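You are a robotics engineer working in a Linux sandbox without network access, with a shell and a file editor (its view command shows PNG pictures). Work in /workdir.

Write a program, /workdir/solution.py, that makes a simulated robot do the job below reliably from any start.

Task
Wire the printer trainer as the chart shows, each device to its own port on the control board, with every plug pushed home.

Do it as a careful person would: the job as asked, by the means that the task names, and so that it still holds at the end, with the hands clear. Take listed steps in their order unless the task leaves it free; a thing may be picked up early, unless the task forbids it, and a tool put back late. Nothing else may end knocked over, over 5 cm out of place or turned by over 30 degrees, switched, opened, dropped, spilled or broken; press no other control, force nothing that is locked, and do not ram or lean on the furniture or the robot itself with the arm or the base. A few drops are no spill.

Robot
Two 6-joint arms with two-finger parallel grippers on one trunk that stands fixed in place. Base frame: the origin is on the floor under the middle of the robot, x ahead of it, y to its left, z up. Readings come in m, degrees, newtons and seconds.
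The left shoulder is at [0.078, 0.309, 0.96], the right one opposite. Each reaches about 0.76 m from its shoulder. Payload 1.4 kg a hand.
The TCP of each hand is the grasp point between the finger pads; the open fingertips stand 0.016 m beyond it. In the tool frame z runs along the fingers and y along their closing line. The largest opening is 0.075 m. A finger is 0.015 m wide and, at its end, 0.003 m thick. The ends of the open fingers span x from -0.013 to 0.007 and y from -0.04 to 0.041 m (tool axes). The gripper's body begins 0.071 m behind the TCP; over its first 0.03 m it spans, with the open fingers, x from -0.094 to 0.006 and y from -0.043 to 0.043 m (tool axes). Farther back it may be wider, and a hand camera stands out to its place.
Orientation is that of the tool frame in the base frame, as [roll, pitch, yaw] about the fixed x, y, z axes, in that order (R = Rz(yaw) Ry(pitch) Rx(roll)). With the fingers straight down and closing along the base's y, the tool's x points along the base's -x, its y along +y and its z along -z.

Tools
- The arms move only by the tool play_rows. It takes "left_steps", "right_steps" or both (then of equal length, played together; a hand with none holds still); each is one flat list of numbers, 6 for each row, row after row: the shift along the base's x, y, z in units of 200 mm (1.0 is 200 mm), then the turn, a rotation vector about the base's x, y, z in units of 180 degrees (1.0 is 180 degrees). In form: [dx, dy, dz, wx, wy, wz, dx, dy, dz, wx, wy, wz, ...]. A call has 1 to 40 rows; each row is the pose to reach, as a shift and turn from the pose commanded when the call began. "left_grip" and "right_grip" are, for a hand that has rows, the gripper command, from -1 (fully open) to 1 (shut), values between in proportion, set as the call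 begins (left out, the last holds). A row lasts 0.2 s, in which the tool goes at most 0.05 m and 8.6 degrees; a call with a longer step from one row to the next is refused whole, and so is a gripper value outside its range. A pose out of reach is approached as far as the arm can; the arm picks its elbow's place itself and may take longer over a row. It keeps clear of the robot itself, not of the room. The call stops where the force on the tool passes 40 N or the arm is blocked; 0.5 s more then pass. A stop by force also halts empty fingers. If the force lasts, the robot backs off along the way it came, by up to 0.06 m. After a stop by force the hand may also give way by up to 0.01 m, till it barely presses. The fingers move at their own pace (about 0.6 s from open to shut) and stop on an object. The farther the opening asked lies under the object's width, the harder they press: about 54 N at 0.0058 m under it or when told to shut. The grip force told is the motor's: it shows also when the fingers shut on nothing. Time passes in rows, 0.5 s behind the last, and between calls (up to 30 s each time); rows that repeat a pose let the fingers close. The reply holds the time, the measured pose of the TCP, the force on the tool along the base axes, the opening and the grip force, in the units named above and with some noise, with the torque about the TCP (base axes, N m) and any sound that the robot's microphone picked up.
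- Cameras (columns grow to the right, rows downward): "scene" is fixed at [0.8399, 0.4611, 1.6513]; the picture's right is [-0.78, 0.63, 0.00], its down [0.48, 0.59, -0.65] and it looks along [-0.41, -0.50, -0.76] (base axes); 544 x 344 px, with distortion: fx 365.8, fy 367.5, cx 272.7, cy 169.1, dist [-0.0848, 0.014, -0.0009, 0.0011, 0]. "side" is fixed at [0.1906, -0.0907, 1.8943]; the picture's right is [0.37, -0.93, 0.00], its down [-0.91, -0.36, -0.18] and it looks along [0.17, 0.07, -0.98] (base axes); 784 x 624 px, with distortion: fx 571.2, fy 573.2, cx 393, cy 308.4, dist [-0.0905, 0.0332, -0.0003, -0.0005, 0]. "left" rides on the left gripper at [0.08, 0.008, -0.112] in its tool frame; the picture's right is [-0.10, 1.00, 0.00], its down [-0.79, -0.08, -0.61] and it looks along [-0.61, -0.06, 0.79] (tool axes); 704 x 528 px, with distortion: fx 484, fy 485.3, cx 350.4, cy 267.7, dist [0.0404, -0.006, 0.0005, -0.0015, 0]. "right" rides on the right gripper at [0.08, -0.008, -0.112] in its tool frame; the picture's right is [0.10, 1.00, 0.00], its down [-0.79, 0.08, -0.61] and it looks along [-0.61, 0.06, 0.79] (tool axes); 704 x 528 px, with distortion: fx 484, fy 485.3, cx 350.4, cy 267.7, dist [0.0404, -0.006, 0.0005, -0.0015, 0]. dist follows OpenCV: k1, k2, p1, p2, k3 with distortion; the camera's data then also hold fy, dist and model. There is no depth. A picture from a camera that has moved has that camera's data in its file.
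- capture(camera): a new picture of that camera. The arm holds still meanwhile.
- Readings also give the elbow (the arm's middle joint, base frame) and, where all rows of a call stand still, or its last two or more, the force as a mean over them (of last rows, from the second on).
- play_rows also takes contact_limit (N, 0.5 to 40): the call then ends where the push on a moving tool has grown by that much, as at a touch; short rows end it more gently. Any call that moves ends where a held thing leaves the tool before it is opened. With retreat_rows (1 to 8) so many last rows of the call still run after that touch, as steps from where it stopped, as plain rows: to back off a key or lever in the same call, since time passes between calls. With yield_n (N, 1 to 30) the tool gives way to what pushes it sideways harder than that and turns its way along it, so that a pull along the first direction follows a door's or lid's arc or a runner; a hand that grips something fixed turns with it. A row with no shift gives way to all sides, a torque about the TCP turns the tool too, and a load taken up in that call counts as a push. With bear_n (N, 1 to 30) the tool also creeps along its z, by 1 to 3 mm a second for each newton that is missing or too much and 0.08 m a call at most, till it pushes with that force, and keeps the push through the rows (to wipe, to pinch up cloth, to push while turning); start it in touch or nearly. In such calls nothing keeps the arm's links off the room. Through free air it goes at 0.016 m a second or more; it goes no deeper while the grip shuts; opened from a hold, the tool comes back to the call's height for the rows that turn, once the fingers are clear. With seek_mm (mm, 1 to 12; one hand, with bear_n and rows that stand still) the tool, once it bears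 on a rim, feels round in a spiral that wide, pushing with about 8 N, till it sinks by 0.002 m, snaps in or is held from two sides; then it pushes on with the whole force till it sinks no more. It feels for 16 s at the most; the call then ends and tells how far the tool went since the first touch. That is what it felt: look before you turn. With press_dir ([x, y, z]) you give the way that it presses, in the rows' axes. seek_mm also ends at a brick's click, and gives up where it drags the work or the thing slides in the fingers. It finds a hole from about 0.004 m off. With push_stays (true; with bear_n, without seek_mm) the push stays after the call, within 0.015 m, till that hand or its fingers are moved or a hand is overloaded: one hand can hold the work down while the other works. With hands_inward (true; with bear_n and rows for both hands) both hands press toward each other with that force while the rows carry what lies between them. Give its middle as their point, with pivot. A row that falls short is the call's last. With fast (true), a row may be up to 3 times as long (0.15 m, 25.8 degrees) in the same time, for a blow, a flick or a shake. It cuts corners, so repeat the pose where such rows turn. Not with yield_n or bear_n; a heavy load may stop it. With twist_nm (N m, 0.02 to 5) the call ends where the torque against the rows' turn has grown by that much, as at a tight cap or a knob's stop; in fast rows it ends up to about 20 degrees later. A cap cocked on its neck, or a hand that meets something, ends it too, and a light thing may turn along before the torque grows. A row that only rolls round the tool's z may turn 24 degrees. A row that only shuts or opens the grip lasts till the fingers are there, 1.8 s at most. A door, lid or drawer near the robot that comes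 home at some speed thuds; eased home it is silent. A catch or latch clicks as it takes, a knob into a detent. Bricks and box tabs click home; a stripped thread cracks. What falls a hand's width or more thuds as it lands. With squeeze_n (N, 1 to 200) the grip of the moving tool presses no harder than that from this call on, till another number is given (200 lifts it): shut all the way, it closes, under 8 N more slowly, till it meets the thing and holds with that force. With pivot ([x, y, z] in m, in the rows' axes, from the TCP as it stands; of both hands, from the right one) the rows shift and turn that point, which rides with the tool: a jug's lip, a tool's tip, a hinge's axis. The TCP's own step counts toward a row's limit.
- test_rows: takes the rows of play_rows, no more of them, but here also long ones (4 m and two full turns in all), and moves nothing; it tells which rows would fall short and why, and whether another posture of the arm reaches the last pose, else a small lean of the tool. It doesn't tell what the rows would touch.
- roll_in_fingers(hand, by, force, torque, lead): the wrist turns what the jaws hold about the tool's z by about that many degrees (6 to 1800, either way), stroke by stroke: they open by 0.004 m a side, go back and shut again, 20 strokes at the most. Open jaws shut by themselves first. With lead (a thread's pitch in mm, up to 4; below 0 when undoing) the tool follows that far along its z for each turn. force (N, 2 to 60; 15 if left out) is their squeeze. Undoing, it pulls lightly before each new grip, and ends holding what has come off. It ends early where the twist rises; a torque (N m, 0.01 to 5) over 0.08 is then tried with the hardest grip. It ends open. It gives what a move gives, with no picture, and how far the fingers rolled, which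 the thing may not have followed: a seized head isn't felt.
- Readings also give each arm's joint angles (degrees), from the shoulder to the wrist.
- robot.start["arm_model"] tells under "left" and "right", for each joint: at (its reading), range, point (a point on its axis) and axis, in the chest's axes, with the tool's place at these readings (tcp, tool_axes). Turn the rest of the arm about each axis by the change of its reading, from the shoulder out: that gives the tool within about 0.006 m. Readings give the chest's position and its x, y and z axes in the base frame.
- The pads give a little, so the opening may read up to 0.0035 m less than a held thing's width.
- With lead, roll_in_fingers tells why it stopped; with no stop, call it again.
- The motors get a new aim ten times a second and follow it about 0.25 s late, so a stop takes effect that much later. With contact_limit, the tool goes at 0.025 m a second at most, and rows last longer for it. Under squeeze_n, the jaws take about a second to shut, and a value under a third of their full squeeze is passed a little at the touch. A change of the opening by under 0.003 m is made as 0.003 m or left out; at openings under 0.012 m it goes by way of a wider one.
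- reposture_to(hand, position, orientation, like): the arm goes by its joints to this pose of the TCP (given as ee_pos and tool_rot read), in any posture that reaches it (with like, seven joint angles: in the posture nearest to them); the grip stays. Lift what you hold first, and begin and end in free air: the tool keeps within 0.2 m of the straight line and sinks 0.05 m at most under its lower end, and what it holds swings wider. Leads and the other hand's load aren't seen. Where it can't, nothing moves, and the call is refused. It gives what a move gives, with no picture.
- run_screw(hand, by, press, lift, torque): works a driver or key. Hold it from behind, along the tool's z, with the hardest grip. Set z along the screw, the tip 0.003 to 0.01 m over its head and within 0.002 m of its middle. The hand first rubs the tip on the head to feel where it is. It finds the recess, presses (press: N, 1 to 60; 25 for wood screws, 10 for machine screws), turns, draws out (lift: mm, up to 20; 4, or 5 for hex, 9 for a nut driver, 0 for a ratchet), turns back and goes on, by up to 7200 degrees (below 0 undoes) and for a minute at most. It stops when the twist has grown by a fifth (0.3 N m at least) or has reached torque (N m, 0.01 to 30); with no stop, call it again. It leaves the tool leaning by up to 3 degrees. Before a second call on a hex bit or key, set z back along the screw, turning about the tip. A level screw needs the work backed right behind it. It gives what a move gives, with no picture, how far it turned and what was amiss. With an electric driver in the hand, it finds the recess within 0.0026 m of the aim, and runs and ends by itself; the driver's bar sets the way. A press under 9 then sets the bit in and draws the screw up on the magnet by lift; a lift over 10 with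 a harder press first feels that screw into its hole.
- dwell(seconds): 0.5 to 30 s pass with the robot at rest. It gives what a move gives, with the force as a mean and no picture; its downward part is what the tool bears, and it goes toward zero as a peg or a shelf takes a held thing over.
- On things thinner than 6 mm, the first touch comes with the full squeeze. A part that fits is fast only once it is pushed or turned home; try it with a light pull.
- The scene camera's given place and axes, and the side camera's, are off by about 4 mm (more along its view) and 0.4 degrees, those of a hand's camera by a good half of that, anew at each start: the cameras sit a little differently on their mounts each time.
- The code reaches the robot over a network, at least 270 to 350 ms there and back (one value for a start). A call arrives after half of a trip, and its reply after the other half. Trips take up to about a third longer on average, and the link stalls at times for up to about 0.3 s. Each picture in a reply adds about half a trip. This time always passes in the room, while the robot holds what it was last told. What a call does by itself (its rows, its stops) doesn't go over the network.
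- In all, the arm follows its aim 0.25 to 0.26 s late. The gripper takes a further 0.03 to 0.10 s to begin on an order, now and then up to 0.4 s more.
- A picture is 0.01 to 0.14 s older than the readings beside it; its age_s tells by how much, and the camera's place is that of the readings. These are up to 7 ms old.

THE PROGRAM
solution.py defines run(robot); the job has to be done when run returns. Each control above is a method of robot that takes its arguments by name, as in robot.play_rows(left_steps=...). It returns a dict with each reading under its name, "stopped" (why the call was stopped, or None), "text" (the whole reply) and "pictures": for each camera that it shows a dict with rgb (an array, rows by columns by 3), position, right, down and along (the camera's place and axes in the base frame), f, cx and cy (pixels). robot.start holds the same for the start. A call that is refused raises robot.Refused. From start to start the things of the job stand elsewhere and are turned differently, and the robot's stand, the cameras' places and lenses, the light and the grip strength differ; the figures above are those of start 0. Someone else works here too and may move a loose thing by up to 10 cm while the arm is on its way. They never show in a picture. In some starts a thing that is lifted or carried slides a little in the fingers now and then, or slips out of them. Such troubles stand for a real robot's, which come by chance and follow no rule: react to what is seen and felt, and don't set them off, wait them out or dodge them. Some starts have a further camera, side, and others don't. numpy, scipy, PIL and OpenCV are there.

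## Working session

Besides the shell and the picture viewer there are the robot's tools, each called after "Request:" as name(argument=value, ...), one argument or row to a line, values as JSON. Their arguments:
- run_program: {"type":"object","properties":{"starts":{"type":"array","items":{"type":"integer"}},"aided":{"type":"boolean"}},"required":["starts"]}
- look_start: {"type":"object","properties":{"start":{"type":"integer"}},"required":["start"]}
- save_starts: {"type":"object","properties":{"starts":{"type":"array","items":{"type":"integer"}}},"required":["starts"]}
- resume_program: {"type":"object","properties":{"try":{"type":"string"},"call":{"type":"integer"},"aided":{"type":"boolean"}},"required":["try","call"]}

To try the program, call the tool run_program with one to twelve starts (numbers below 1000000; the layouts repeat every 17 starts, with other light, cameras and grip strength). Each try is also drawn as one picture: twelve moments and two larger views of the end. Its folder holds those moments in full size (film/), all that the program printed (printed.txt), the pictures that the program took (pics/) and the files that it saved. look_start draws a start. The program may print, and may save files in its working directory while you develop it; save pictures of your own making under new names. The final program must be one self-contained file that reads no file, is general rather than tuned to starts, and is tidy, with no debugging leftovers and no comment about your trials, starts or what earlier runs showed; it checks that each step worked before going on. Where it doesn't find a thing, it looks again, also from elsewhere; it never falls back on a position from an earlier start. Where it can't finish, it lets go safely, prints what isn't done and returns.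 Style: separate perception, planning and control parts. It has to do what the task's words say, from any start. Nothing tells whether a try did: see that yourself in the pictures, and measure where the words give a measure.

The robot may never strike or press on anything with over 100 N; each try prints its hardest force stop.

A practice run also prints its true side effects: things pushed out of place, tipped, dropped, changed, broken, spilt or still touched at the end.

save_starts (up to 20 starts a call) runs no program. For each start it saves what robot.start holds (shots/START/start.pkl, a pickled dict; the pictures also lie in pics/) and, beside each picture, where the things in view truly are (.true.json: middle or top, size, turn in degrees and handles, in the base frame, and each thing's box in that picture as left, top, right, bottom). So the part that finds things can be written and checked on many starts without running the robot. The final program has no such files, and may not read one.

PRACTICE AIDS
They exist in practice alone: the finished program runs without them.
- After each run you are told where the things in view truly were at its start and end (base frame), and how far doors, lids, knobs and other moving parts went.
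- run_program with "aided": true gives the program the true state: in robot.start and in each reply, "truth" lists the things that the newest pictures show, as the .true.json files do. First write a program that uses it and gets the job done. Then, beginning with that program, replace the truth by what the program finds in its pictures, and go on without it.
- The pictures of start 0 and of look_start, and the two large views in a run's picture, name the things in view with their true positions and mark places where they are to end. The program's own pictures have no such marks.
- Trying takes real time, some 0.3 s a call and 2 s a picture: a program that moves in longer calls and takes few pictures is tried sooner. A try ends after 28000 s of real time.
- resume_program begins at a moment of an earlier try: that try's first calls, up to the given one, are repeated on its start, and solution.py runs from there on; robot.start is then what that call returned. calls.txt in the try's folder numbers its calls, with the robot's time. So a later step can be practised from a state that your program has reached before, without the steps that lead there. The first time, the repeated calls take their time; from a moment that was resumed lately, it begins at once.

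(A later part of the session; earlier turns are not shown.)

View /tmp/m0.png

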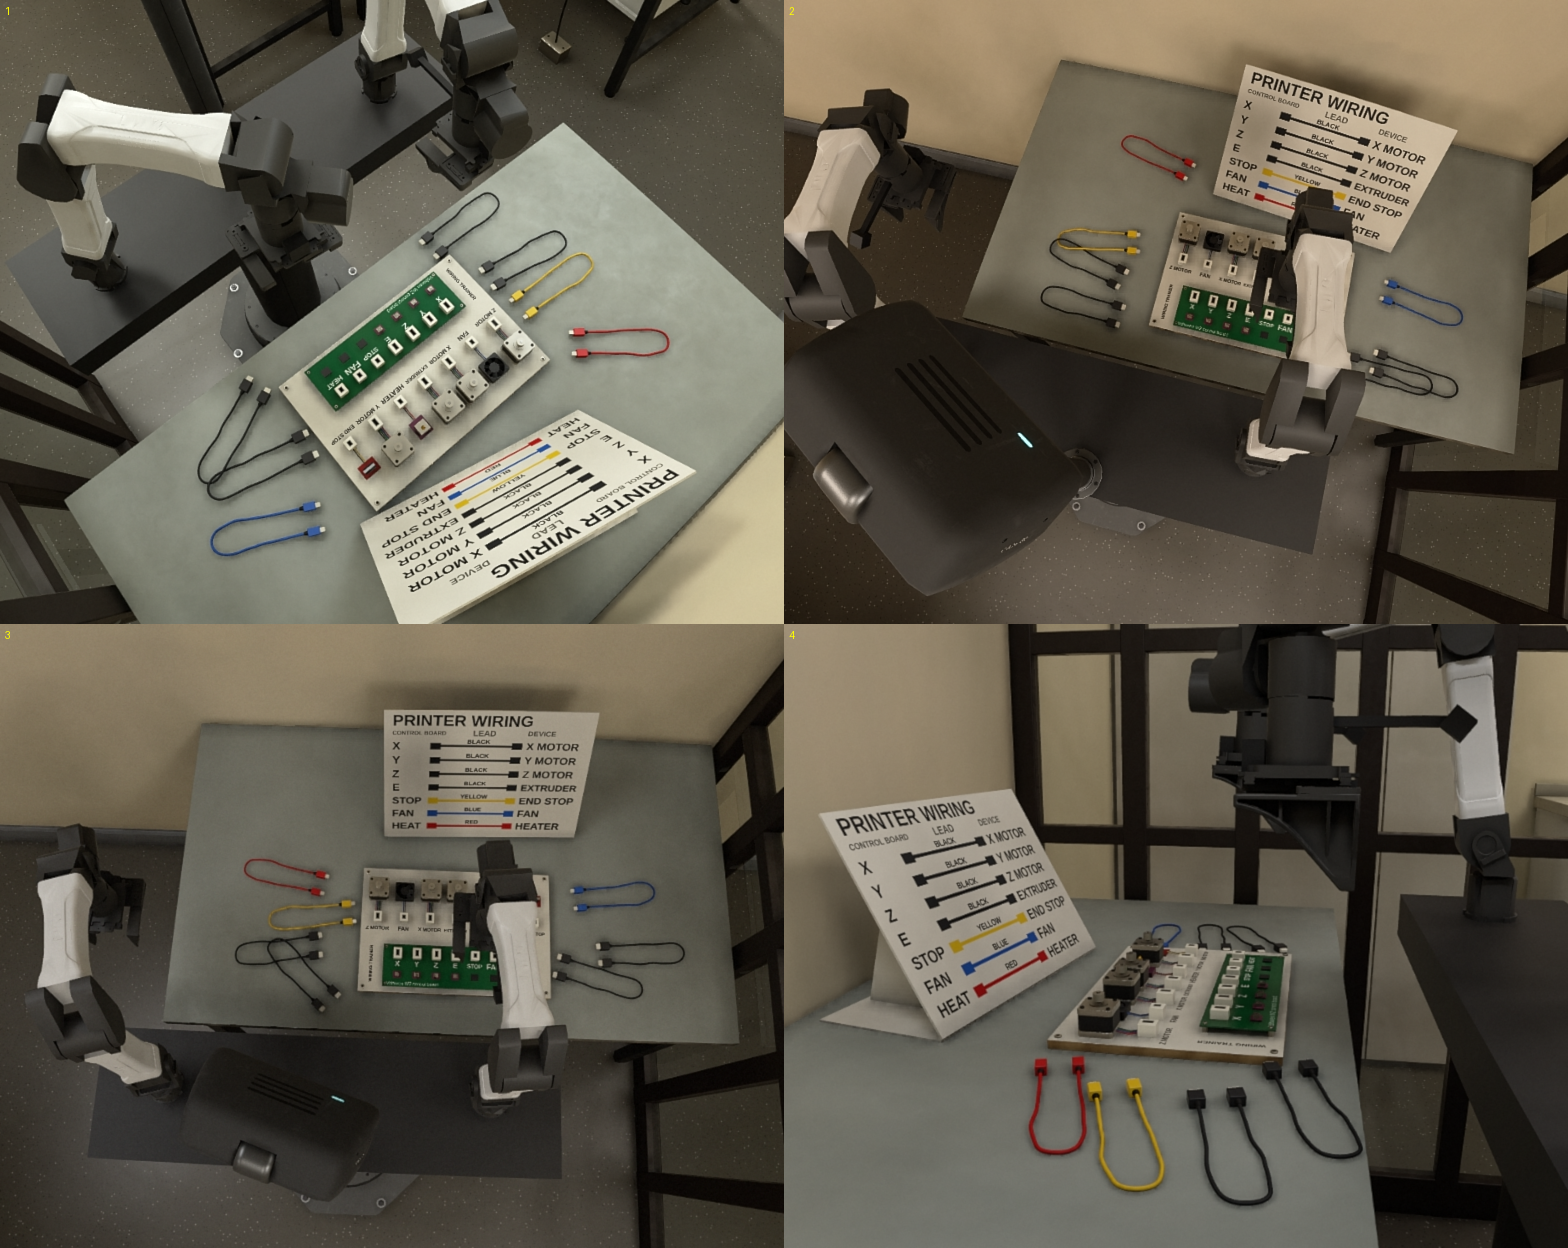

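View /tmp/m1.png

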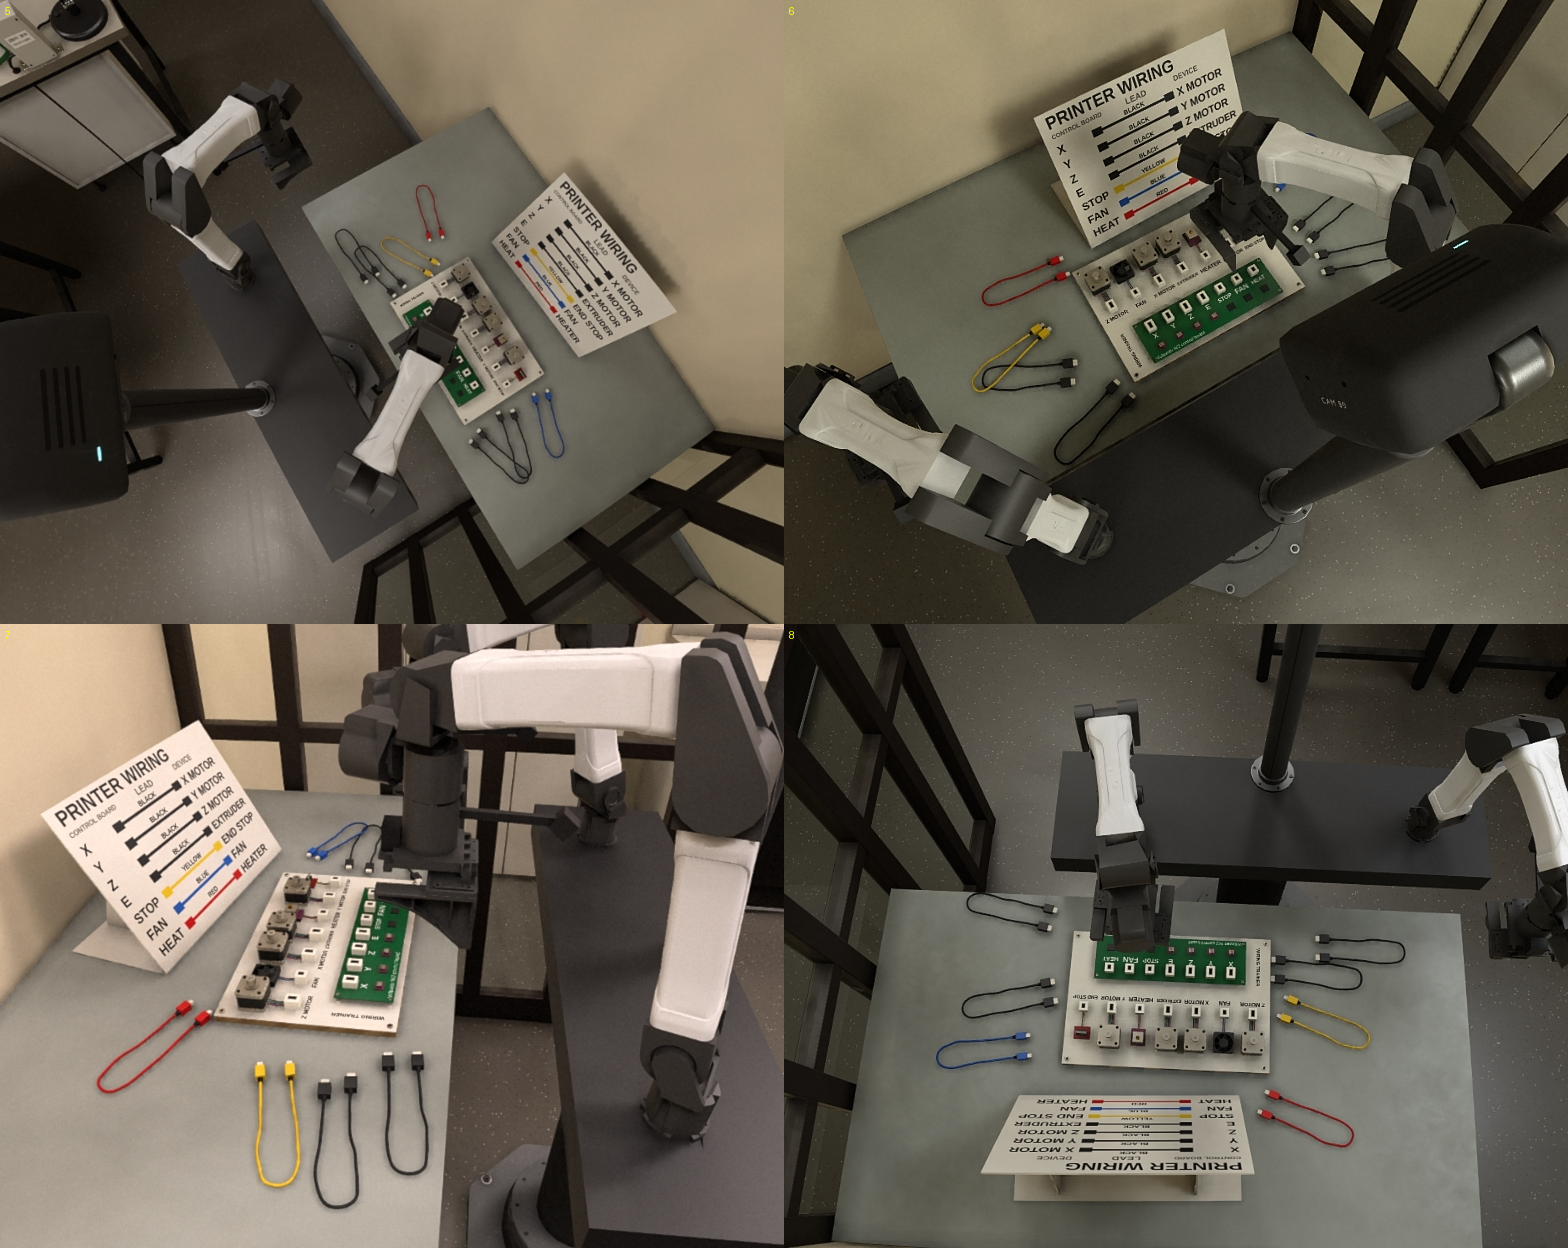

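View /tmp/sc.png

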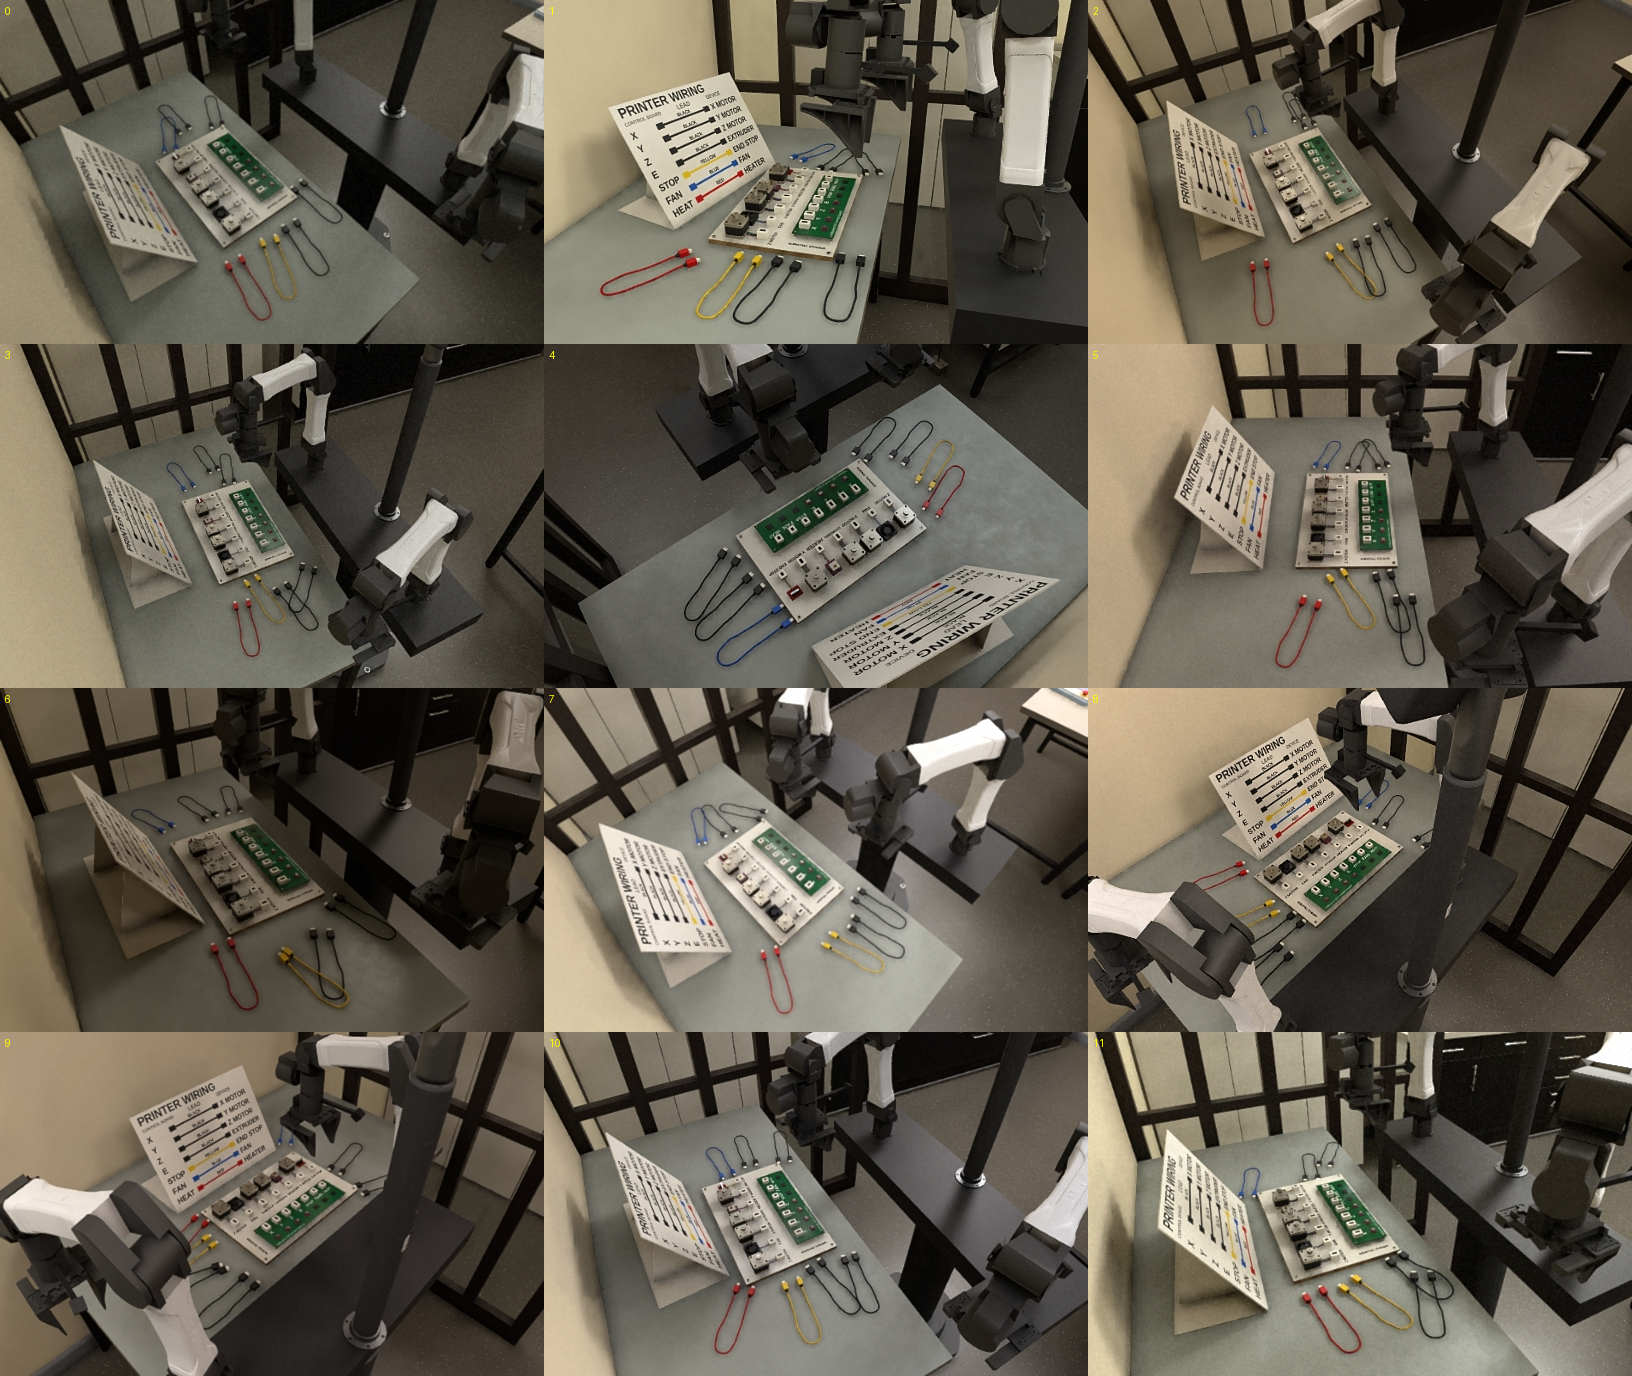

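View /tmp/m2.png

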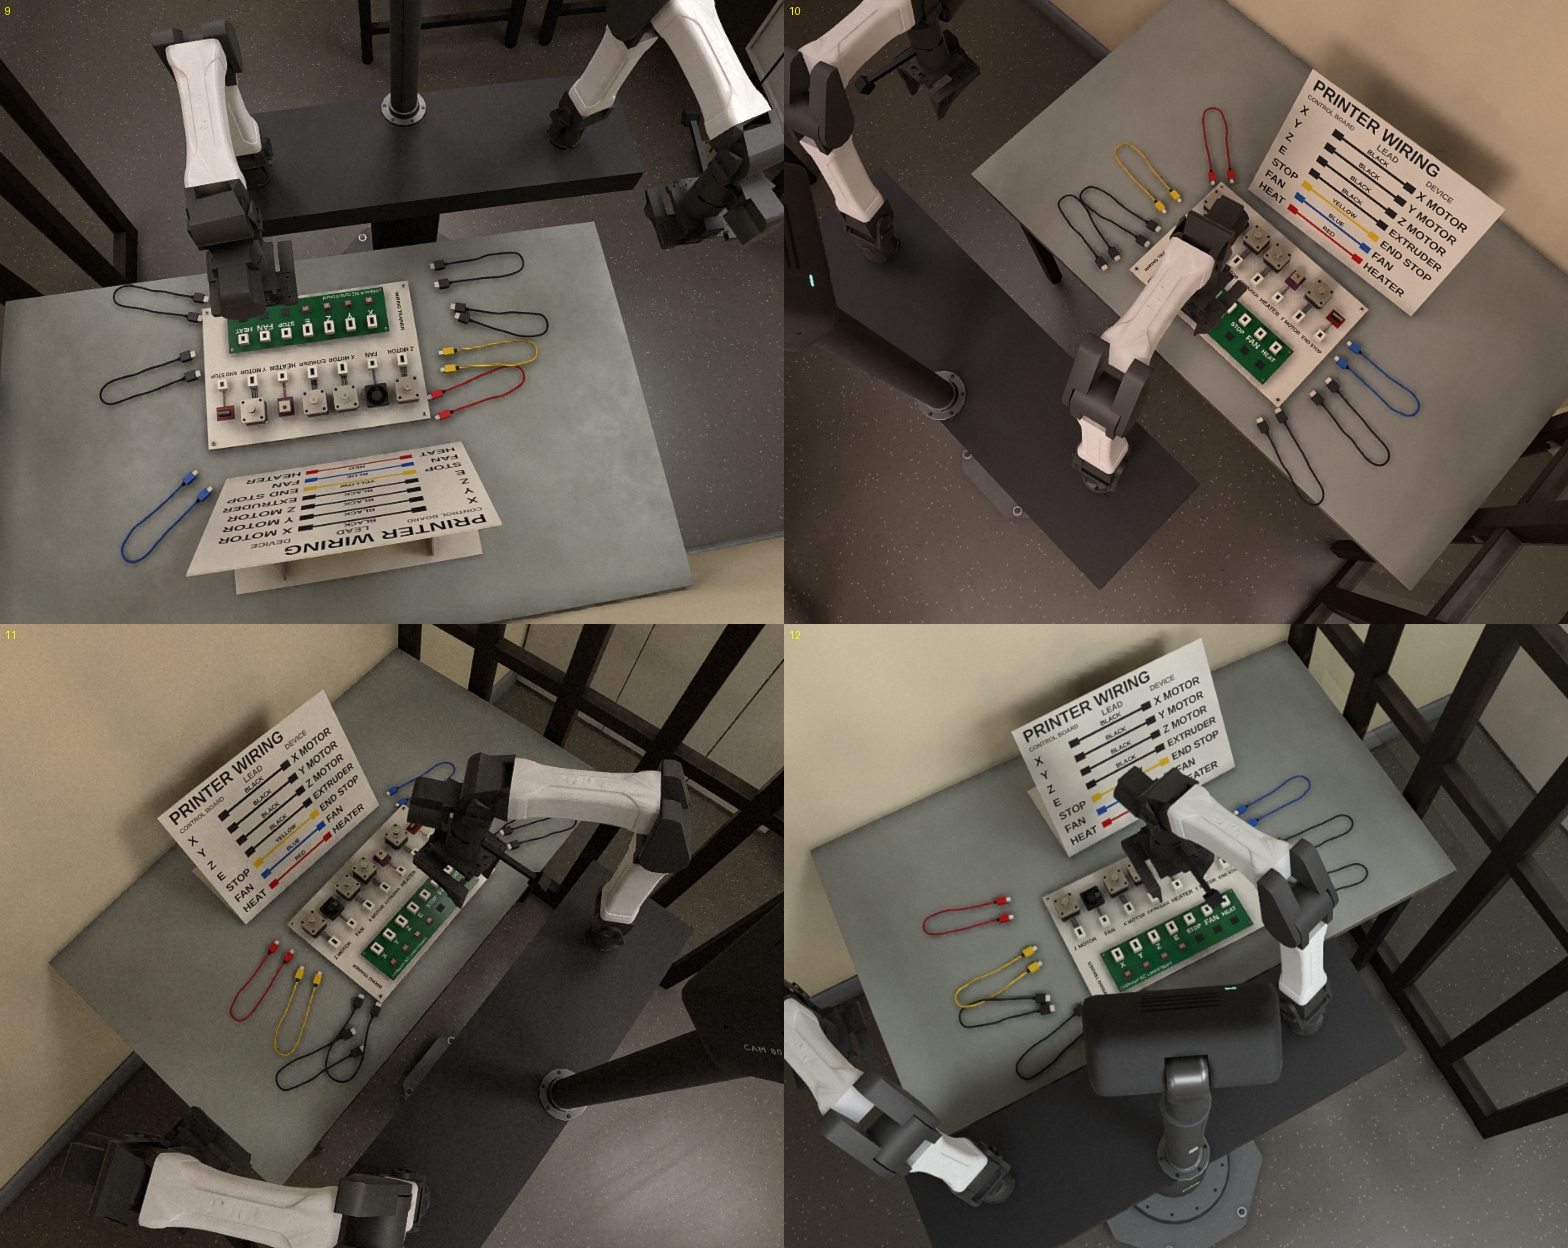

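View /tmp/m3.png

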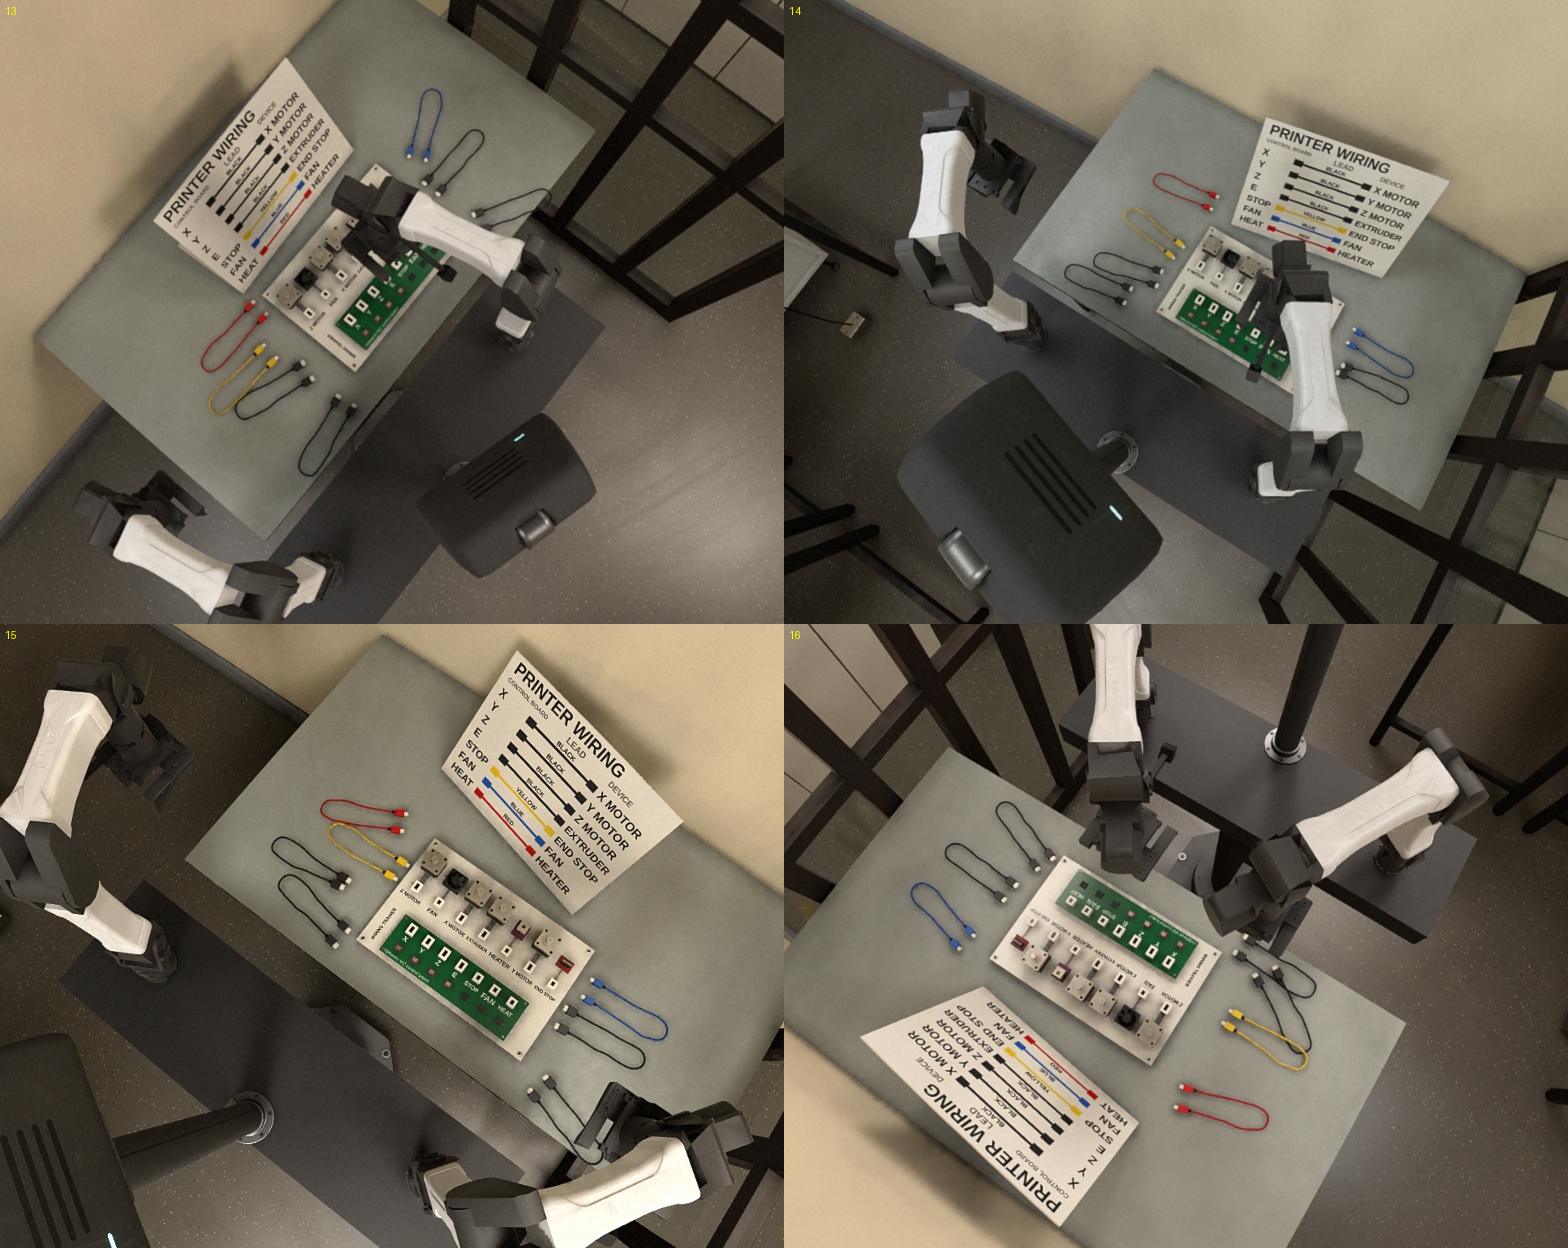

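```bash
cd /workdir; python3 - <<'E'
import json,pickle
for s in range(17):
    d=pickle.load(open(f'shots/{s}/start.pkl','rb'))
    names={}
    for c in ['scene','side','left','right']:
        for t in json.load(open(f'shots/{s}/pics/000_{c}.true.json'))['things']:
            names[(t['name'],tuple(t['centre']))]=t
    print(s,d['left_ee_pos'],d['right_ee_pos'],d['chest position'],d['chest axes'][0], d['arm_model']['right']['point'][0])
    print('   ',' '.join(f"{k[0][:3]}({k[1][0]:.2f},{k[1][1]:.2f},{k[1][2]:.3f};{t['yaw']:.0f},{t['tilt']})" for k,t in names.items() if 'plug' in k[0]), [k[0] for k in names if 'plug' not in k[0] and 'lead' not in k[0]])
E
```

```text
0 [0.2867, 0.4304, 1.0199] [0.2355, -0.4911, 0.9756] [0.0001, -0.0001, 0.96] [1.0, -0.0004, 0.0] [0.06, -0.3, -0.0409]
    bla(0.32,-0.02,0.746;-177,90) bla(0.36,-0.02,0.746;-177,90) bla(0.37,-0.41,0.746;-23,90) bla(0.41,-0.42,0.746;-23,90) bla(0.43,0.08,0.746;171,90) bla(0.47,0.07,0.746;171,90) bla(0.47,-0.47,0.746;0,90) bla(0.51,-0.47,0.746;0,88) yel(0.52,0.08,0.746;159,90) yel(0.55,0.07,0.746;159,90) []
1 [0.3221, 0.2324, 1.0044] [0.2669, -0.0621, 1.0061] [0.0, -0.0001, 0.9601] [1.0, -0.0004, 0.0] [0.06, -0.3, -0.0409]
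    bla(0.32,0.20,0.746;-179,90) bla(0.36,0.20,0.746;-179,90) bla(0.33,-0.23,0.746;24,90) bla(0.37,-0.22,0.746;25,89) bla(0.44,0.25,0.746;171,90) bla(0.48,0.24,0.746;171,90) bla(0.47,-0.21,0.746;-13,90) bla(0.50,-0.22,0.746;-14,90) yel(0.52,0.25,0.746;176,90) yel(0.56,0.25,0.746;176,90) []
2 [0.3049, 0.3864, 0.9781] [0.279, -0.2805, 0.9786] [0.0, 0.0001, 0.9602] [1.0, 0.0, 0.0] [0.06, -0.3, -0.0409]
    bla(0.26,0.04,0.746;178,90) bla(0.30,0.04,0.746;178,90) bla(0.29,-0.53,0.746;-7,90) bla(0.33,-0.53,0.746;-7,90) bla(0.35,0.06,0.746;166,90) bla(0.38,0.05,0.746;168,90) bla(0.27,-0.48,0.746;-1,90) bla(0.31,-0.48,0.746;-1,90) yel(0.43,0.04,0.746;-172,89) yel(0.47,0.05,0.746;-171,90) []
3 [0.3023, 0.389, 0.9771] [0.2872, -0.2713, 1.0084] [0.0, -0.0002, 0.9599] [1.0, -0.0004, 0.0] [0.06, -0.3, -0.0409]
    bla(0.24,0.04,0.746;139,90) bla(0.27,0.01,0.746;140,90) bla(0.36,-0.56,0.746;3,90) bla(0.39,-0.56,0.746;5,90) bla(0.35,0.05,0.746;-169,90) bla(0.39,0.06,0.747;-168,85) bla(0.32,-0.46,0.746;-15,90) bla(0.36,-0.47,0.746;-15,90) yel(0.42,-0.01,0.746;-173,90) yel(0.46,-0.01,0.746;-173,90) []
4 [0.2704, 0.0476, 0.9802] [0.3441, -0.3181, 0.9786] [-0.0001, -0.0, 0.9599] [1.0, -0.0004, 0.0] [0.06, -0.3, -0.0409]
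    bla(0.30,-0.03,0.746;-162,90) bla(0.34,-0.02,0.746;-162,90) bla(0.34,-0.49,0.746;25,90) bla(0.38,-0.47,0.746;25,90) bla(0.37,0.05,0.746;-164,90) bla(0.41,0.06,0.746;-164,90) bla(0.43,-0.47,0.746;10,90) bla(0.47,-0.47,0.746;10,90) yel(0.47,0.05,0.746;-158,90) yel(0.51,0.06,0.746;-158,90) []
5 [0.2729, 0.4465, 0.9774] [0.3088, -0.1253, 0.979] [-0.0001, 0.0001, 0.9601] [1.0, -0.0004, 0.0] [0.06, -0.3, -0.0409]
    bla(0.35,0.16,0.746;-176,90) bla(0.39,0.17,0.746;-176,90) bla(0.37,-0.40,0.746;19,90) bla(0.40,-0.39,0.746;15,90) bla(0.39,0.09,0.746;-167,90) bla(0.43,0.09,0.746;-167,90) bla(0.47,-0.38,0.746;-10,90) bla(0.51,-0.39,0.746;-10,90) yel(0.52,0.08,0.746;-152,90) yel(0.55,0.10,0.746;-152,90) []
6 [0.2628, 0.4645, 0.9771] [0.301, -0.1407, 0.9791] [-0.0, 0.0001, 0.9599] [1.0, -0.0004, 0.0] [0.06, -0.3, -0.0409]
    bla(0.25,0.14,0.746;-162,90) bla(0.29,0.15,0.746;-162,90) bla(0.28,-0.36,0.746;-16,90) bla(0.32,-0.37,0.746;-16,90) bla(0.34,0.22,0.746;156,90) bla(0.38,0.20,0.746;156,90) bla(0.36,-0.38,0.746;13,90) bla(0.40,-0.37,0.746;13,90) yel(0.46,0.22,0.746;-164,88) yel(0.47,0.23,0.746;-173,90) []
7 [0.2912, 0.1624, 0.9999] [0.3044, -0.1313, 0.9792] [-0.0001, -0.0001, 0.9599] [1.0, -0.0004, 0.0] [0.06, -0.3, -0.0409]
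    bla(0.34,0.16,0.746;-171,90) bla(0.38,0.16,0.746;-171,90) bla(0.35,-0.33,0.746;29,90) bla(0.39,-0.31,0.746;29,90) bla(0.42,0.20,0.746;-173,90) bla(0.46,0.22,0.746;-172,90) bla(0.48,-0.34,0.746;2,90) bla(0.52,-0.35,0.746;5,90) yel(0.51,0.19,0.746;-163,90) yel(0.55,0.20,0.746;-163,90) []
8 [0.2968, 0.4049, 0.9754] [0.3098, -0.2445, 1.0228] [0.0001, -0.0001, 0.9598] [1.0, -0.0004, 0.0] [0.06, -0.3, -0.0409]
    bla(0.27,0.12,0.746;-180,90) bla(0.31,0.12,0.746;-180,90) bla(0.23,-0.45,0.746;-11,90) bla(0.27,-0.46,0.746;-11,90) bla(0.32,0.03,0.746;178,90) bla(0.36,0.03,0.746;178,90) bla(0.39,-0.44,0.746;14,90) bla(0.42,-0.43,0.746;14,90) yel(0.40,0.06,0.746;160,90) yel(0.43,0.04,0.746;160,90) []
9 [0.3, 0.3932, 0.9761] [0.3126, -0.2881, 0.9785] [-0.0001, -0.0003, 0.9601] [1.0, -0.0004, 0.0] [0.06, -0.3, -0.0409]
    bla(0.25,0.03,0.746;-177,90) bla(0.29,0.03,0.746;-177,90) bla(0.25,-0.45,0.746;-19,90) bla(0.29,-0.46,0.746;-19,90) bla(0.34,0.05,0.746;163,90) bla(0.36,0.05,0.746;152,90) bla(0.36,-0.47,0.746;11,90) bla(0.40,-0.47,0.746;11,90) yel(0.43,0.01,0.746;-179,90) yel(0.46,0.01,0.746;179,89) []
10 [0.298, 0.4005, 0.9755] [0.3267, -0.2223, 0.9786] [-0.0, -0.0001, 0.96] [1.0, -0.0004, 0.0] [0.06, -0.3, -0.0409]
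    bla(0.35,0.01,0.746;169,90) bla(0.38,0.01,0.746;169,90) bla(0.33,-0.44,0.746;-18,90) bla(0.37,-0.46,0.746;-18,90) bla(0.44,-0.01,0.746;-171,90) bla(0.48,-0.01,0.746;-170,90) bla(0.44,-0.48,0.746;-7,90) bla(0.48,-0.49,0.746;-7,90) yel(0.52,0.01,0.746;172,90) yel(0.56,0.01,0.746;172,90) []
11 [0.2771, 0.4448, 1.0206] [0.2936, -0.1575, 1.0048] [-0.0, -0.0, 0.9601] [1.0, -0.0004, 0.0] [0.06, -0.3, -0.0409]
    bla(0.30,0.17,0.746;159,90) bla(0.34,0.15,0.746;159,90) bla(0.33,-0.42,0.746;-30,90) bla(0.36,-0.44,0.746;-30,90) bla(0.33,0.08,0.746;-165,90) bla(0.36,0.09,0.746;-165,90) bla(0.40,-0.36,0.746;-17,90) bla(0.43,-0.37,0.746;-17,90) yel(0.46,0.11,0.746;-157,90) yel(0.50,0.12,0.746;-157,90) []
12 [0.2928, 0.4189, 0.9757] [0.3387, -0.2021, 0.9788] [-0.0001, -0.0001, 0.9601] [1.0, -0.0004, 0.0] [0.06, -0.3, -0.0409]
    bla(0.26,0.03,0.746;-166,90) bla(0.29,0.04,0.746;-166,90) bla(0.29,-0.44,0.746;-8,90) bla(0.33,-0.45,0.746;-8,90) bla(0.33,0.10,0.746;164,90) bla(0.35,0.10,0.746;153,88) bla(0.39,-0.48,0.746;-1,90) bla(0.42,-0.48,0.746;-1,90) yel(0.42,0.09,0.746;-173,90) yel(0.45,0.08,0.746;-175,90) []
13 [0.304, 0.383, 0.977] [0.3128, -0.2404, 1.0095] [-0.0001, -0.0001, 0.96] [1.0, -0.0004, 0.0] [0.06, -0.3, -0.0409]
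    bla(0.23,0.03,0.746;-171,90) bla(0.27,0.04,0.746;-171,90) bla(0.25,-0.48,0.746;-29,90) bla(0.29,-0.50,0.746;-29,90) bla(0.34,0.04,0.746;161,90) bla(0.38,0.03,0.746;161,90) bla(0.39,-0.49,0.746;-1,90) bla(0.43,-0.49,0.746;-1,90) yel(0.43,0.06,0.746;175,90) yel(0.47,0.06,0.746;175,90) []
14 [0.2615, 0.4662, 1.0078] [0.3047, -0.1313, 0.9789] [0.0001, -0.0001, 0.9599] [1.0, -0.0004, 0.0] [0.06, -0.3, -0.0409]
    bla(0.25,0.20,0.746;-172,90) bla(0.29,0.21,0.746;-172,90) bla(0.29,-0.34,0.746;-29,90) bla(0.32,-0.36,0.746;-29,90) bla(0.33,0.16,0.746;-167,90) bla(0.37,0.17,0.746;-167,90) bla(0.38,-0.37,0.746;7,90) bla(0.41,-0.37,0.746;16,90) yel(0.42,0.16,0.746;171,90) yel(0.46,0.15,0.746;171,90) []
15 [0.273, 0.4492, 1.0147] [0.2519, -0.4779, 0.9772] [0.0, 0.0, 0.9601] [1.0, -0.0004, 0.0] [0.06, -0.3, -0.0409]
    bla(0.29,0.10,0.746;171,90) bla(0.33,0.10,0.746;173,90) bla(0.29,-0.40,0.746;-16,90) bla(0.33,-0.41,0.746;-16,90) bla(0.39,0.16,0.746;-169,90) bla(0.41,0.16,0.746;-176,90) bla(0.42,-0.37,0.746;7,90) bla(0.47,-0.37,0.746;7,90) yel(0.47,0.09,0.746;-175,90) yel(0.51,0.08,0.746;-177,90) []
16 [0.3045, 0.1357, 0.9791] [0.3159, -0.105, 0.9794] [-0.0, -0.0002, 0.96] [1.0, -0.0004, 0.0] [0.06, -0.3, -0.0409]
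    bla(0.35,0.23,0.746;148,89) bla(0.39,0.20,0.746;151,90) bla(0.39,-0.32,0.746;-20,90) bla(0.43,-0.33,0.746;-20,90) bla(0.32,0.15,0.746;179,90) bla(0.36,0.15,0.746;178,90) bla(0.48,-0.35,0.746;-3,90) bla(0.53,-0.35,0.746;-3,90) yel(0.47,0.20,0.746;-176,90) yel(0.50,0.20,0.746;-180,90) []
```

```bash
mkdir -p /workdir/dev; cd /workdir; cat > dev/base.py <<'E'
import numpy as np, time, pickle
from scipy.spatial.transform import Rotation as Rot

def pose_of(r, hand):
    T=np.eye(4); T[:3,3]=r[hand+'_ee_pos']; T[:3,:3]=Rot.from_euler('xyz',r[hand+'_tool_rot'],degrees=True).as_matrix(); return T
def mk(p,R):
    T=np.eye(4); T[:3,3]=p; T[:3,:3]=R; return T
def rz(a): return Rot.from_euler('z',a,degrees=True).as_matrix()
def ry(a): return Rot.from_euler('y',a,degrees=True).as_matrix()
def rx(a): return Rot.from_euler('x',a,degrees=True).as_matrix()
DOWN=np.diag([-1.,1,-1])
def orient(yaw,tilt):
    # tilt>0: body side (-x) down, camera goes over the tcp
    return rz(yaw)@DOWN@ry(tilt)
class Bot:
    def __init__(s,robot):
        s.robot=robot; s.r=robot.start; s.cmd={h:pose_of(s.r,h) for h in ('left','right')}; s.log=[]
    def keep(s,r,tag=''):
        s.r=r; s.log.append((tag,{k:v for k,v in r.items()}))
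        return r
    def rows(s,hand,T,step=0.04,ang=7.5,hold=1):
        A=s.cmd[hand]; d=T[:3,3]-A[:3,3]; w=Rot.from_matrix(T[:3,:3]@A[:3,:3].T).as_rotvec()
        n=max(1,int(np.ceil(max(np.linalg.norm(d)/step,np.degrees(np.linalg.norm(w))/ang))))
        rows=[np.r_[d*k/n/0.2,w*k/n/np.pi] for k in range(1,n+1)]
        rows+= [rows[-1]]*hold
        return [float(x) for x in np.concatenate(rows)]
    def move(s,hand,T,grip=None,step=0.04,ang=7.5,hold=1,tag='',**kw):
        a={hand+'_steps':s.rows(hand,T,step,ang,hold)}
        if grip is not None: a[hand+'_grip']=grip
        t=time.time()
        r=s.keep(s.robot.play_rows(**a,**kw),tag)
        s.cmd[hand]=T.copy()
        M=pose_of(r,hand)
        print(tag,hand,'t',r['time_s'],'err mm',np.round((M[:3,3]-T[:3,3])*1e3,1),'deg',np.round(np.degrees(Rot.from_matrix(M[:3,:3]@T[:3,:3].T).as_rotvec()),2),'F',r[hand+'_ft_force'],'gap',r[hand+'_finger_gap'],'q',r[hand+'_joint angles'],'stop',r['stopped'],'pics',list(r.get('pictures',{})),'real %.1f'%(time.time()-t))
        return r
    def cap(s,cam,tag=''):
        return s.keep(s.robot.capture(camera=cam),tag)
    def save(s,name='log.pkl'):
        pickle.dump(s.log,open(name,'wb'))
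E
cat > dev/e1.py <<'E'
def run(robot):
    b=Bot(robot)
    print(dir(robot))
    r=b.move('right',mk([0.42,-0.22,0.95],orient(0,35)),tag='over'); print(r['text']); print(r.keys())
    r=b.cap('right'); print(r['text']); print(r.keys())
    b.move('right',mk([0.44,-0.22,0.86],orient(0,30)),tag='over'); b.cap('right')
    b.move('right',mk([0.42,-0.15,0.80],orient(0,10)),tag='over'); b.cap('right')
    b.move('right',mk([0.42,-0.30,0.80],orient(0,10)),tag='over'); b.cap('right')
    b.move('right',mk([0.42,-0.30,0.90],orient(0,10)),tag='over')
    b.move('right',mk([0.49,-0.47,0.85],orient(-90,30)),tag='over'); b.cap('right'); b.cap('side')
    b.move('right',mk([0.49,-0.47,0.78],orient(-90,30)),tag='over'); b.cap('right'); b.cap('scene')
    b.move('right',mk([0.49,-0.47,0.85],orient(-90,0)),grip=1,tag='over'); b.cap('right')
    b.save()
E
cat dev/base.py dev/e1.py > solution.py
```

```text
(no output)
```

Request:
run_program(
  starts=[0],
  aided=true,
)

```text
start 0: the program ran to its end; ended at 21 s after 17 calls; force stops 0; side effects: none; picture: runs/002_start0/film.png
truly, at the start (base frame, m): black lead middle [0.337, 0.077, 0.743]; black plug middle [0.322, -0.02, 0.746], turned -177.0 degrees; black plug middle [0.362, -0.018, 0.746], turned -177.0 degrees; black lead middle [0.347, -0.504, 0.743]; black plug middle [0.368, -0.407, 0.746], turned -23.0 degrees; black plug middle [0.405, -0.423, 0.746], turned -23.0 degrees; black lead middle [0.469, 0.168, 0.743]; black plug middle [0.435, 0.076, 0.746], turned 171.0 degrees; black plug middle [0.474, 0.069, 0.746], turned 171.0 degrees; black lead middle [0.491, -0.567, 0.744]; black plug middle [0.472, -0.47, 0.746], turned 0.0 degrees; black plug middle [0.512, -0.47,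 0.746], turned 0.0 degrees; yellow lead middle [0.568, 0.162, 0.743]; yellow plug middle [0.515, 0.079, 0.746], turned 159.0 degrees; yellow plug middle [0.552, 0.065, 0.746], turned 159.0 degrees; blue lead middle [0.535, -0.504, 0.743]
truly, at the end (base frame, m): black lead middle [0.337, 0.077, 0.743]; black plug middle [0.322, -0.02, 0.746], turned -177.0 degrees; black plug middle [0.362, -0.018, 0.746], turned -177.0 degrees; black lead middle [0.347, -0.504, 0.743]; black plug middle [0.368, -0.407, 0.746], turned -23.0 degrees; black plug middle [0.405, -0.423, 0.746], turned -23.0 degrees; black lead middle [0.469, 0.168, 0.743]; black plug middle [0.435, 0.076, 0.746], turned 171.0 degrees; black plug middle [0.474, 0.069, 0.746], turned 171.0 degrees; black lead middle [0.491, -0.567, 0.744]; black plug middle [0.472, -0.47, 0.746], turned 0.0 degrees; black plug middle [0.512, -0.47, 0.746], turned 0.0 degrees; yellow lead middle [0.568, 0.162, 0.743]; yellow plug middle [0.515, 0.079, 0.746], turned 159.0 degrees; yellow plug middle [0.552, 0.065, 0.746], turned 159.0 degrees; blue lead middle [0.535, -0.504, 0.743]
5, 6.9, 0.0, 88.3, 85.0, 90.8, -24.7]
left_elbow: [0.107, 0.3219, 1.2219]
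right_ee_pos: [0.3213, -0.3637, 0.9614]
right_tool_rot: [179.4, -15.4, -179.1]
right_ft_force: [-6.1, 1.1, -1.8]
right_torque: [0.0, -0.06, 0.02]
right_finger_gap: 0.0749
right_gripper_force: 0.1
right_joint angles: [-10.4, 22.7, 0.0, 86.1, 86.4, 92.4, -10.9]
right_elbow: [0.1801, -0.322, 1.2039]
right hand out of reach, approached as far as the arm can: row 5 (row 5: joint 4 at its end (1 is at the shoulder); short by 0.029 m and 3.0 degrees)
right joints allow a turn about the tool's z of: [130.0, -110.0]
chest position: [0.0001, -0.0001, 0.96]
chest axes: [[1.0, 0.0001, 0.0], [-0.0001, 1.0, 0.0], [0.0, 0.0, 1.0]]
dict_keys(['stopped', 'text', 'time_s', 'left_ee_pos', 'left_tool_rot', 'left_ft_force', 'left_torque', 'left_finger_gap', 'left_gripper_force', 'left_joint angles', 'left_elbow', 'right_ee_pos', 'right_tool_rot', 'right_ft_force', 'right_torque', 'right_finger_gap', 'right_gripper_force', 'right_joint angles', 'right_elbow', 'right hand out of reach, approached as far as the arm can', "right joints allow a turn about the tool's z of", 'chest position', 'chest axes', 'truth', 'pictures'])
taken
dict_keys(['stopped', 'text', 'taken', 'truth', 'pictures'])
over right t 4.2 err mm [ -97.7 -146.    20. ] deg [ -0.38 -19.3    0.14] F [-0.5, -0.7, 0.9] gap 0.0749 q [-10.3, 26.8, 0.0, 97.2, 66.4, 92.3, -10.1] stop None pics [] real 1.0
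over right t 6.5 err mm [-103.  -147.8   10.6] deg [ -0.56 -16.2    0.32] F [5.1, -0.3, -0.7] gap 0.0749 q [0.8, 13.6, 0.0, 130.3, 29.9, 90.6, 0.5] stop None pics [] real 0.8
over right t 9.0 err mm [-100.2 -146.6   14.9] deg [ -1.36 -19.08  -1.48] F [-4.5, 2.0, 0.6] gap 0.0749 q [-27.4, 17.7, 0.0, 123.2, 30.4, 87.0, -25.6] stop None pics [] real 1.2
over right t 11.2 err mm [ -99.3 -146.5    5.1] deg [ -0.59 -17.8   -1.18] F [0.4, 0.6, -1.0] gap 0.0749 q [-27.4, 10.0, 0.0, 110.0, 52.8, 86.9, -26.0] stop None pics [] real 0.9
over right t 14.7 err mm [-103.9 -132.5   20.1] deg [-21.58  -2.67   7.61] F [-7.8, 7.5, -1.1] gap 0.0749 q [-48.1, 62.2, 0.0, 37.3, 86.7, 84.4, 33.7] stop None pics [] real 1.5
over right t 17.4 err mm [-104.6 -132.1   26.3] deg [-21.01  -2.25   7.21] F [1.4, -0.9, 1.4] gap 0.0749 q [-48.2, 64.0, 0.0, 48.5, 74.3, 84.3, 34.0] stop None pics [] real 0.7
over right t 20.3 err mm [-106.5 -127.     7.5] deg [-17.57   1.76   7.48] F [5.8, -4.6, -1.1] gap 0.0 q [-41.0, 37.6, 0.0, 81.6, 49.4, 103.6, 40.1] stop None pics [] real 0.8
```

```bash
cd /workdir; ls -R runs/002_start0; cat runs/002_start0/calls.txt; head -c 1500 runs/002_start0/printed.txt
```

```text
runs/002_start0:
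calls.txt
film
film.png
log.pkl
pics
printed.txt
solution.py

runs/002_start0/film:
00_0s.png
01_0s.png
02_6s.png
03_6s.png
04_6s.png
05_15s.png
06_15s.png
07_18s.png
08_18s.png
09_18s.png
10_21s.png
11_21s.png

runs/002_start0/pics:
000_left.json
000_left.png
000_right.json
000_right.png
000_scene.json
000_scene.png
000_side.json
000_side.png
002_right.json
002_right.png
004_right.json
004_right.png
007_right.json
007_right.png
009_right.json
009_right.png
013_right.json
013_right.png
014_side.json
014_side.png
016_right.json
016_right.png
017_scene.json
017_scene.png
019_right.json
019_right.png
1 1.8 s play_rows
2 2.1 s capture
3 4.2 s play_rows
4 4.6 s capture
5 6.5 s play_rows
6 6.9 s capture
7 9.0 s play_rows
8 9.3 s capture
9 11.2 s play_rows
10 14.7 s play_rows
11 15.1 s capture
12 15.7 s capture
13 17.4 s play_rows
14 17.8 s capture
15 18.3 s capture
16 20.3 s play_rows
17 20.7 s capture
['Refused', '__class__', '__delattr__', '__dict__', '__dir__', '__doc__', '__eq__', '__firstlineno__', '__format__', '__ge__', '__getattr__', '__getattribute__', '__getstate__', '__gt__', '__hash__', '__init__', '__init_subclass__', '__le__', '__lt__', '__module__', '__ne__', '__new__', '__reduce__', '__reduce_ex__', '__repr__', '__setattr__', '__sizeof__', '__static_attributes__', '__str__', '__subclasshook__', '__weakref__', '_answer', '_n', 'start']
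over right t 1.8 err mm [ -98.7 -143.7   11.4] deg [  0.7  -19.6    0.63] F [-6.1, 1.1, -1.8] gap 0.0749 q [-10.4, 22.7, 0.0, 86.1, 86.4, 92.4, -10.9] stop None pics [] real 1.1
time_s: 1.8
left_ee_pos: [0.2865, 0.4306, 1.0199]
left_tool_rot: [179.4, -0.5, -179.2]
left_ft_force: [-0.2, 0.6, 0.9]
left_torque: [0.01, 0.0, 0.01]
left_finger_gap: 0.0749
left_gripper_force: 0.1
left_joint angles: [-25.5, 6.9, 0.0, 88.3, 85.0, 90.8, -24.7]
left_elbow: [0.107, 0.3219, 1.2219]
right_ee_pos: [0.3213, -0.3637, 0.9614]
right_tool_rot: [179.4, -15.4, -179.1]
right_ft_force: [-6.1, 1.1, -1.8]
right_torque: [0.0, -0.06, 0.02]
right_finger_gap: 0.0749
right_gripper_force: 0.1
right_joint angles: [-10.4, 22.7, 0.0, 86.1, 86.4, 92.4, -10.9]
right_elbow: [0.1801, -0.322, 1.2039]
right hand out of reach, approached as far as the arm can: row 5 (row 5: joint 4 at its end (1 is at the shoulder); short by 0.029 m and 3.0 degrees)
right joints allow a turn about the tool's z of: [130.0, -110.0]
chest position: [0.0001, -0.0001, 0.96]
chest axes: [[1.
```

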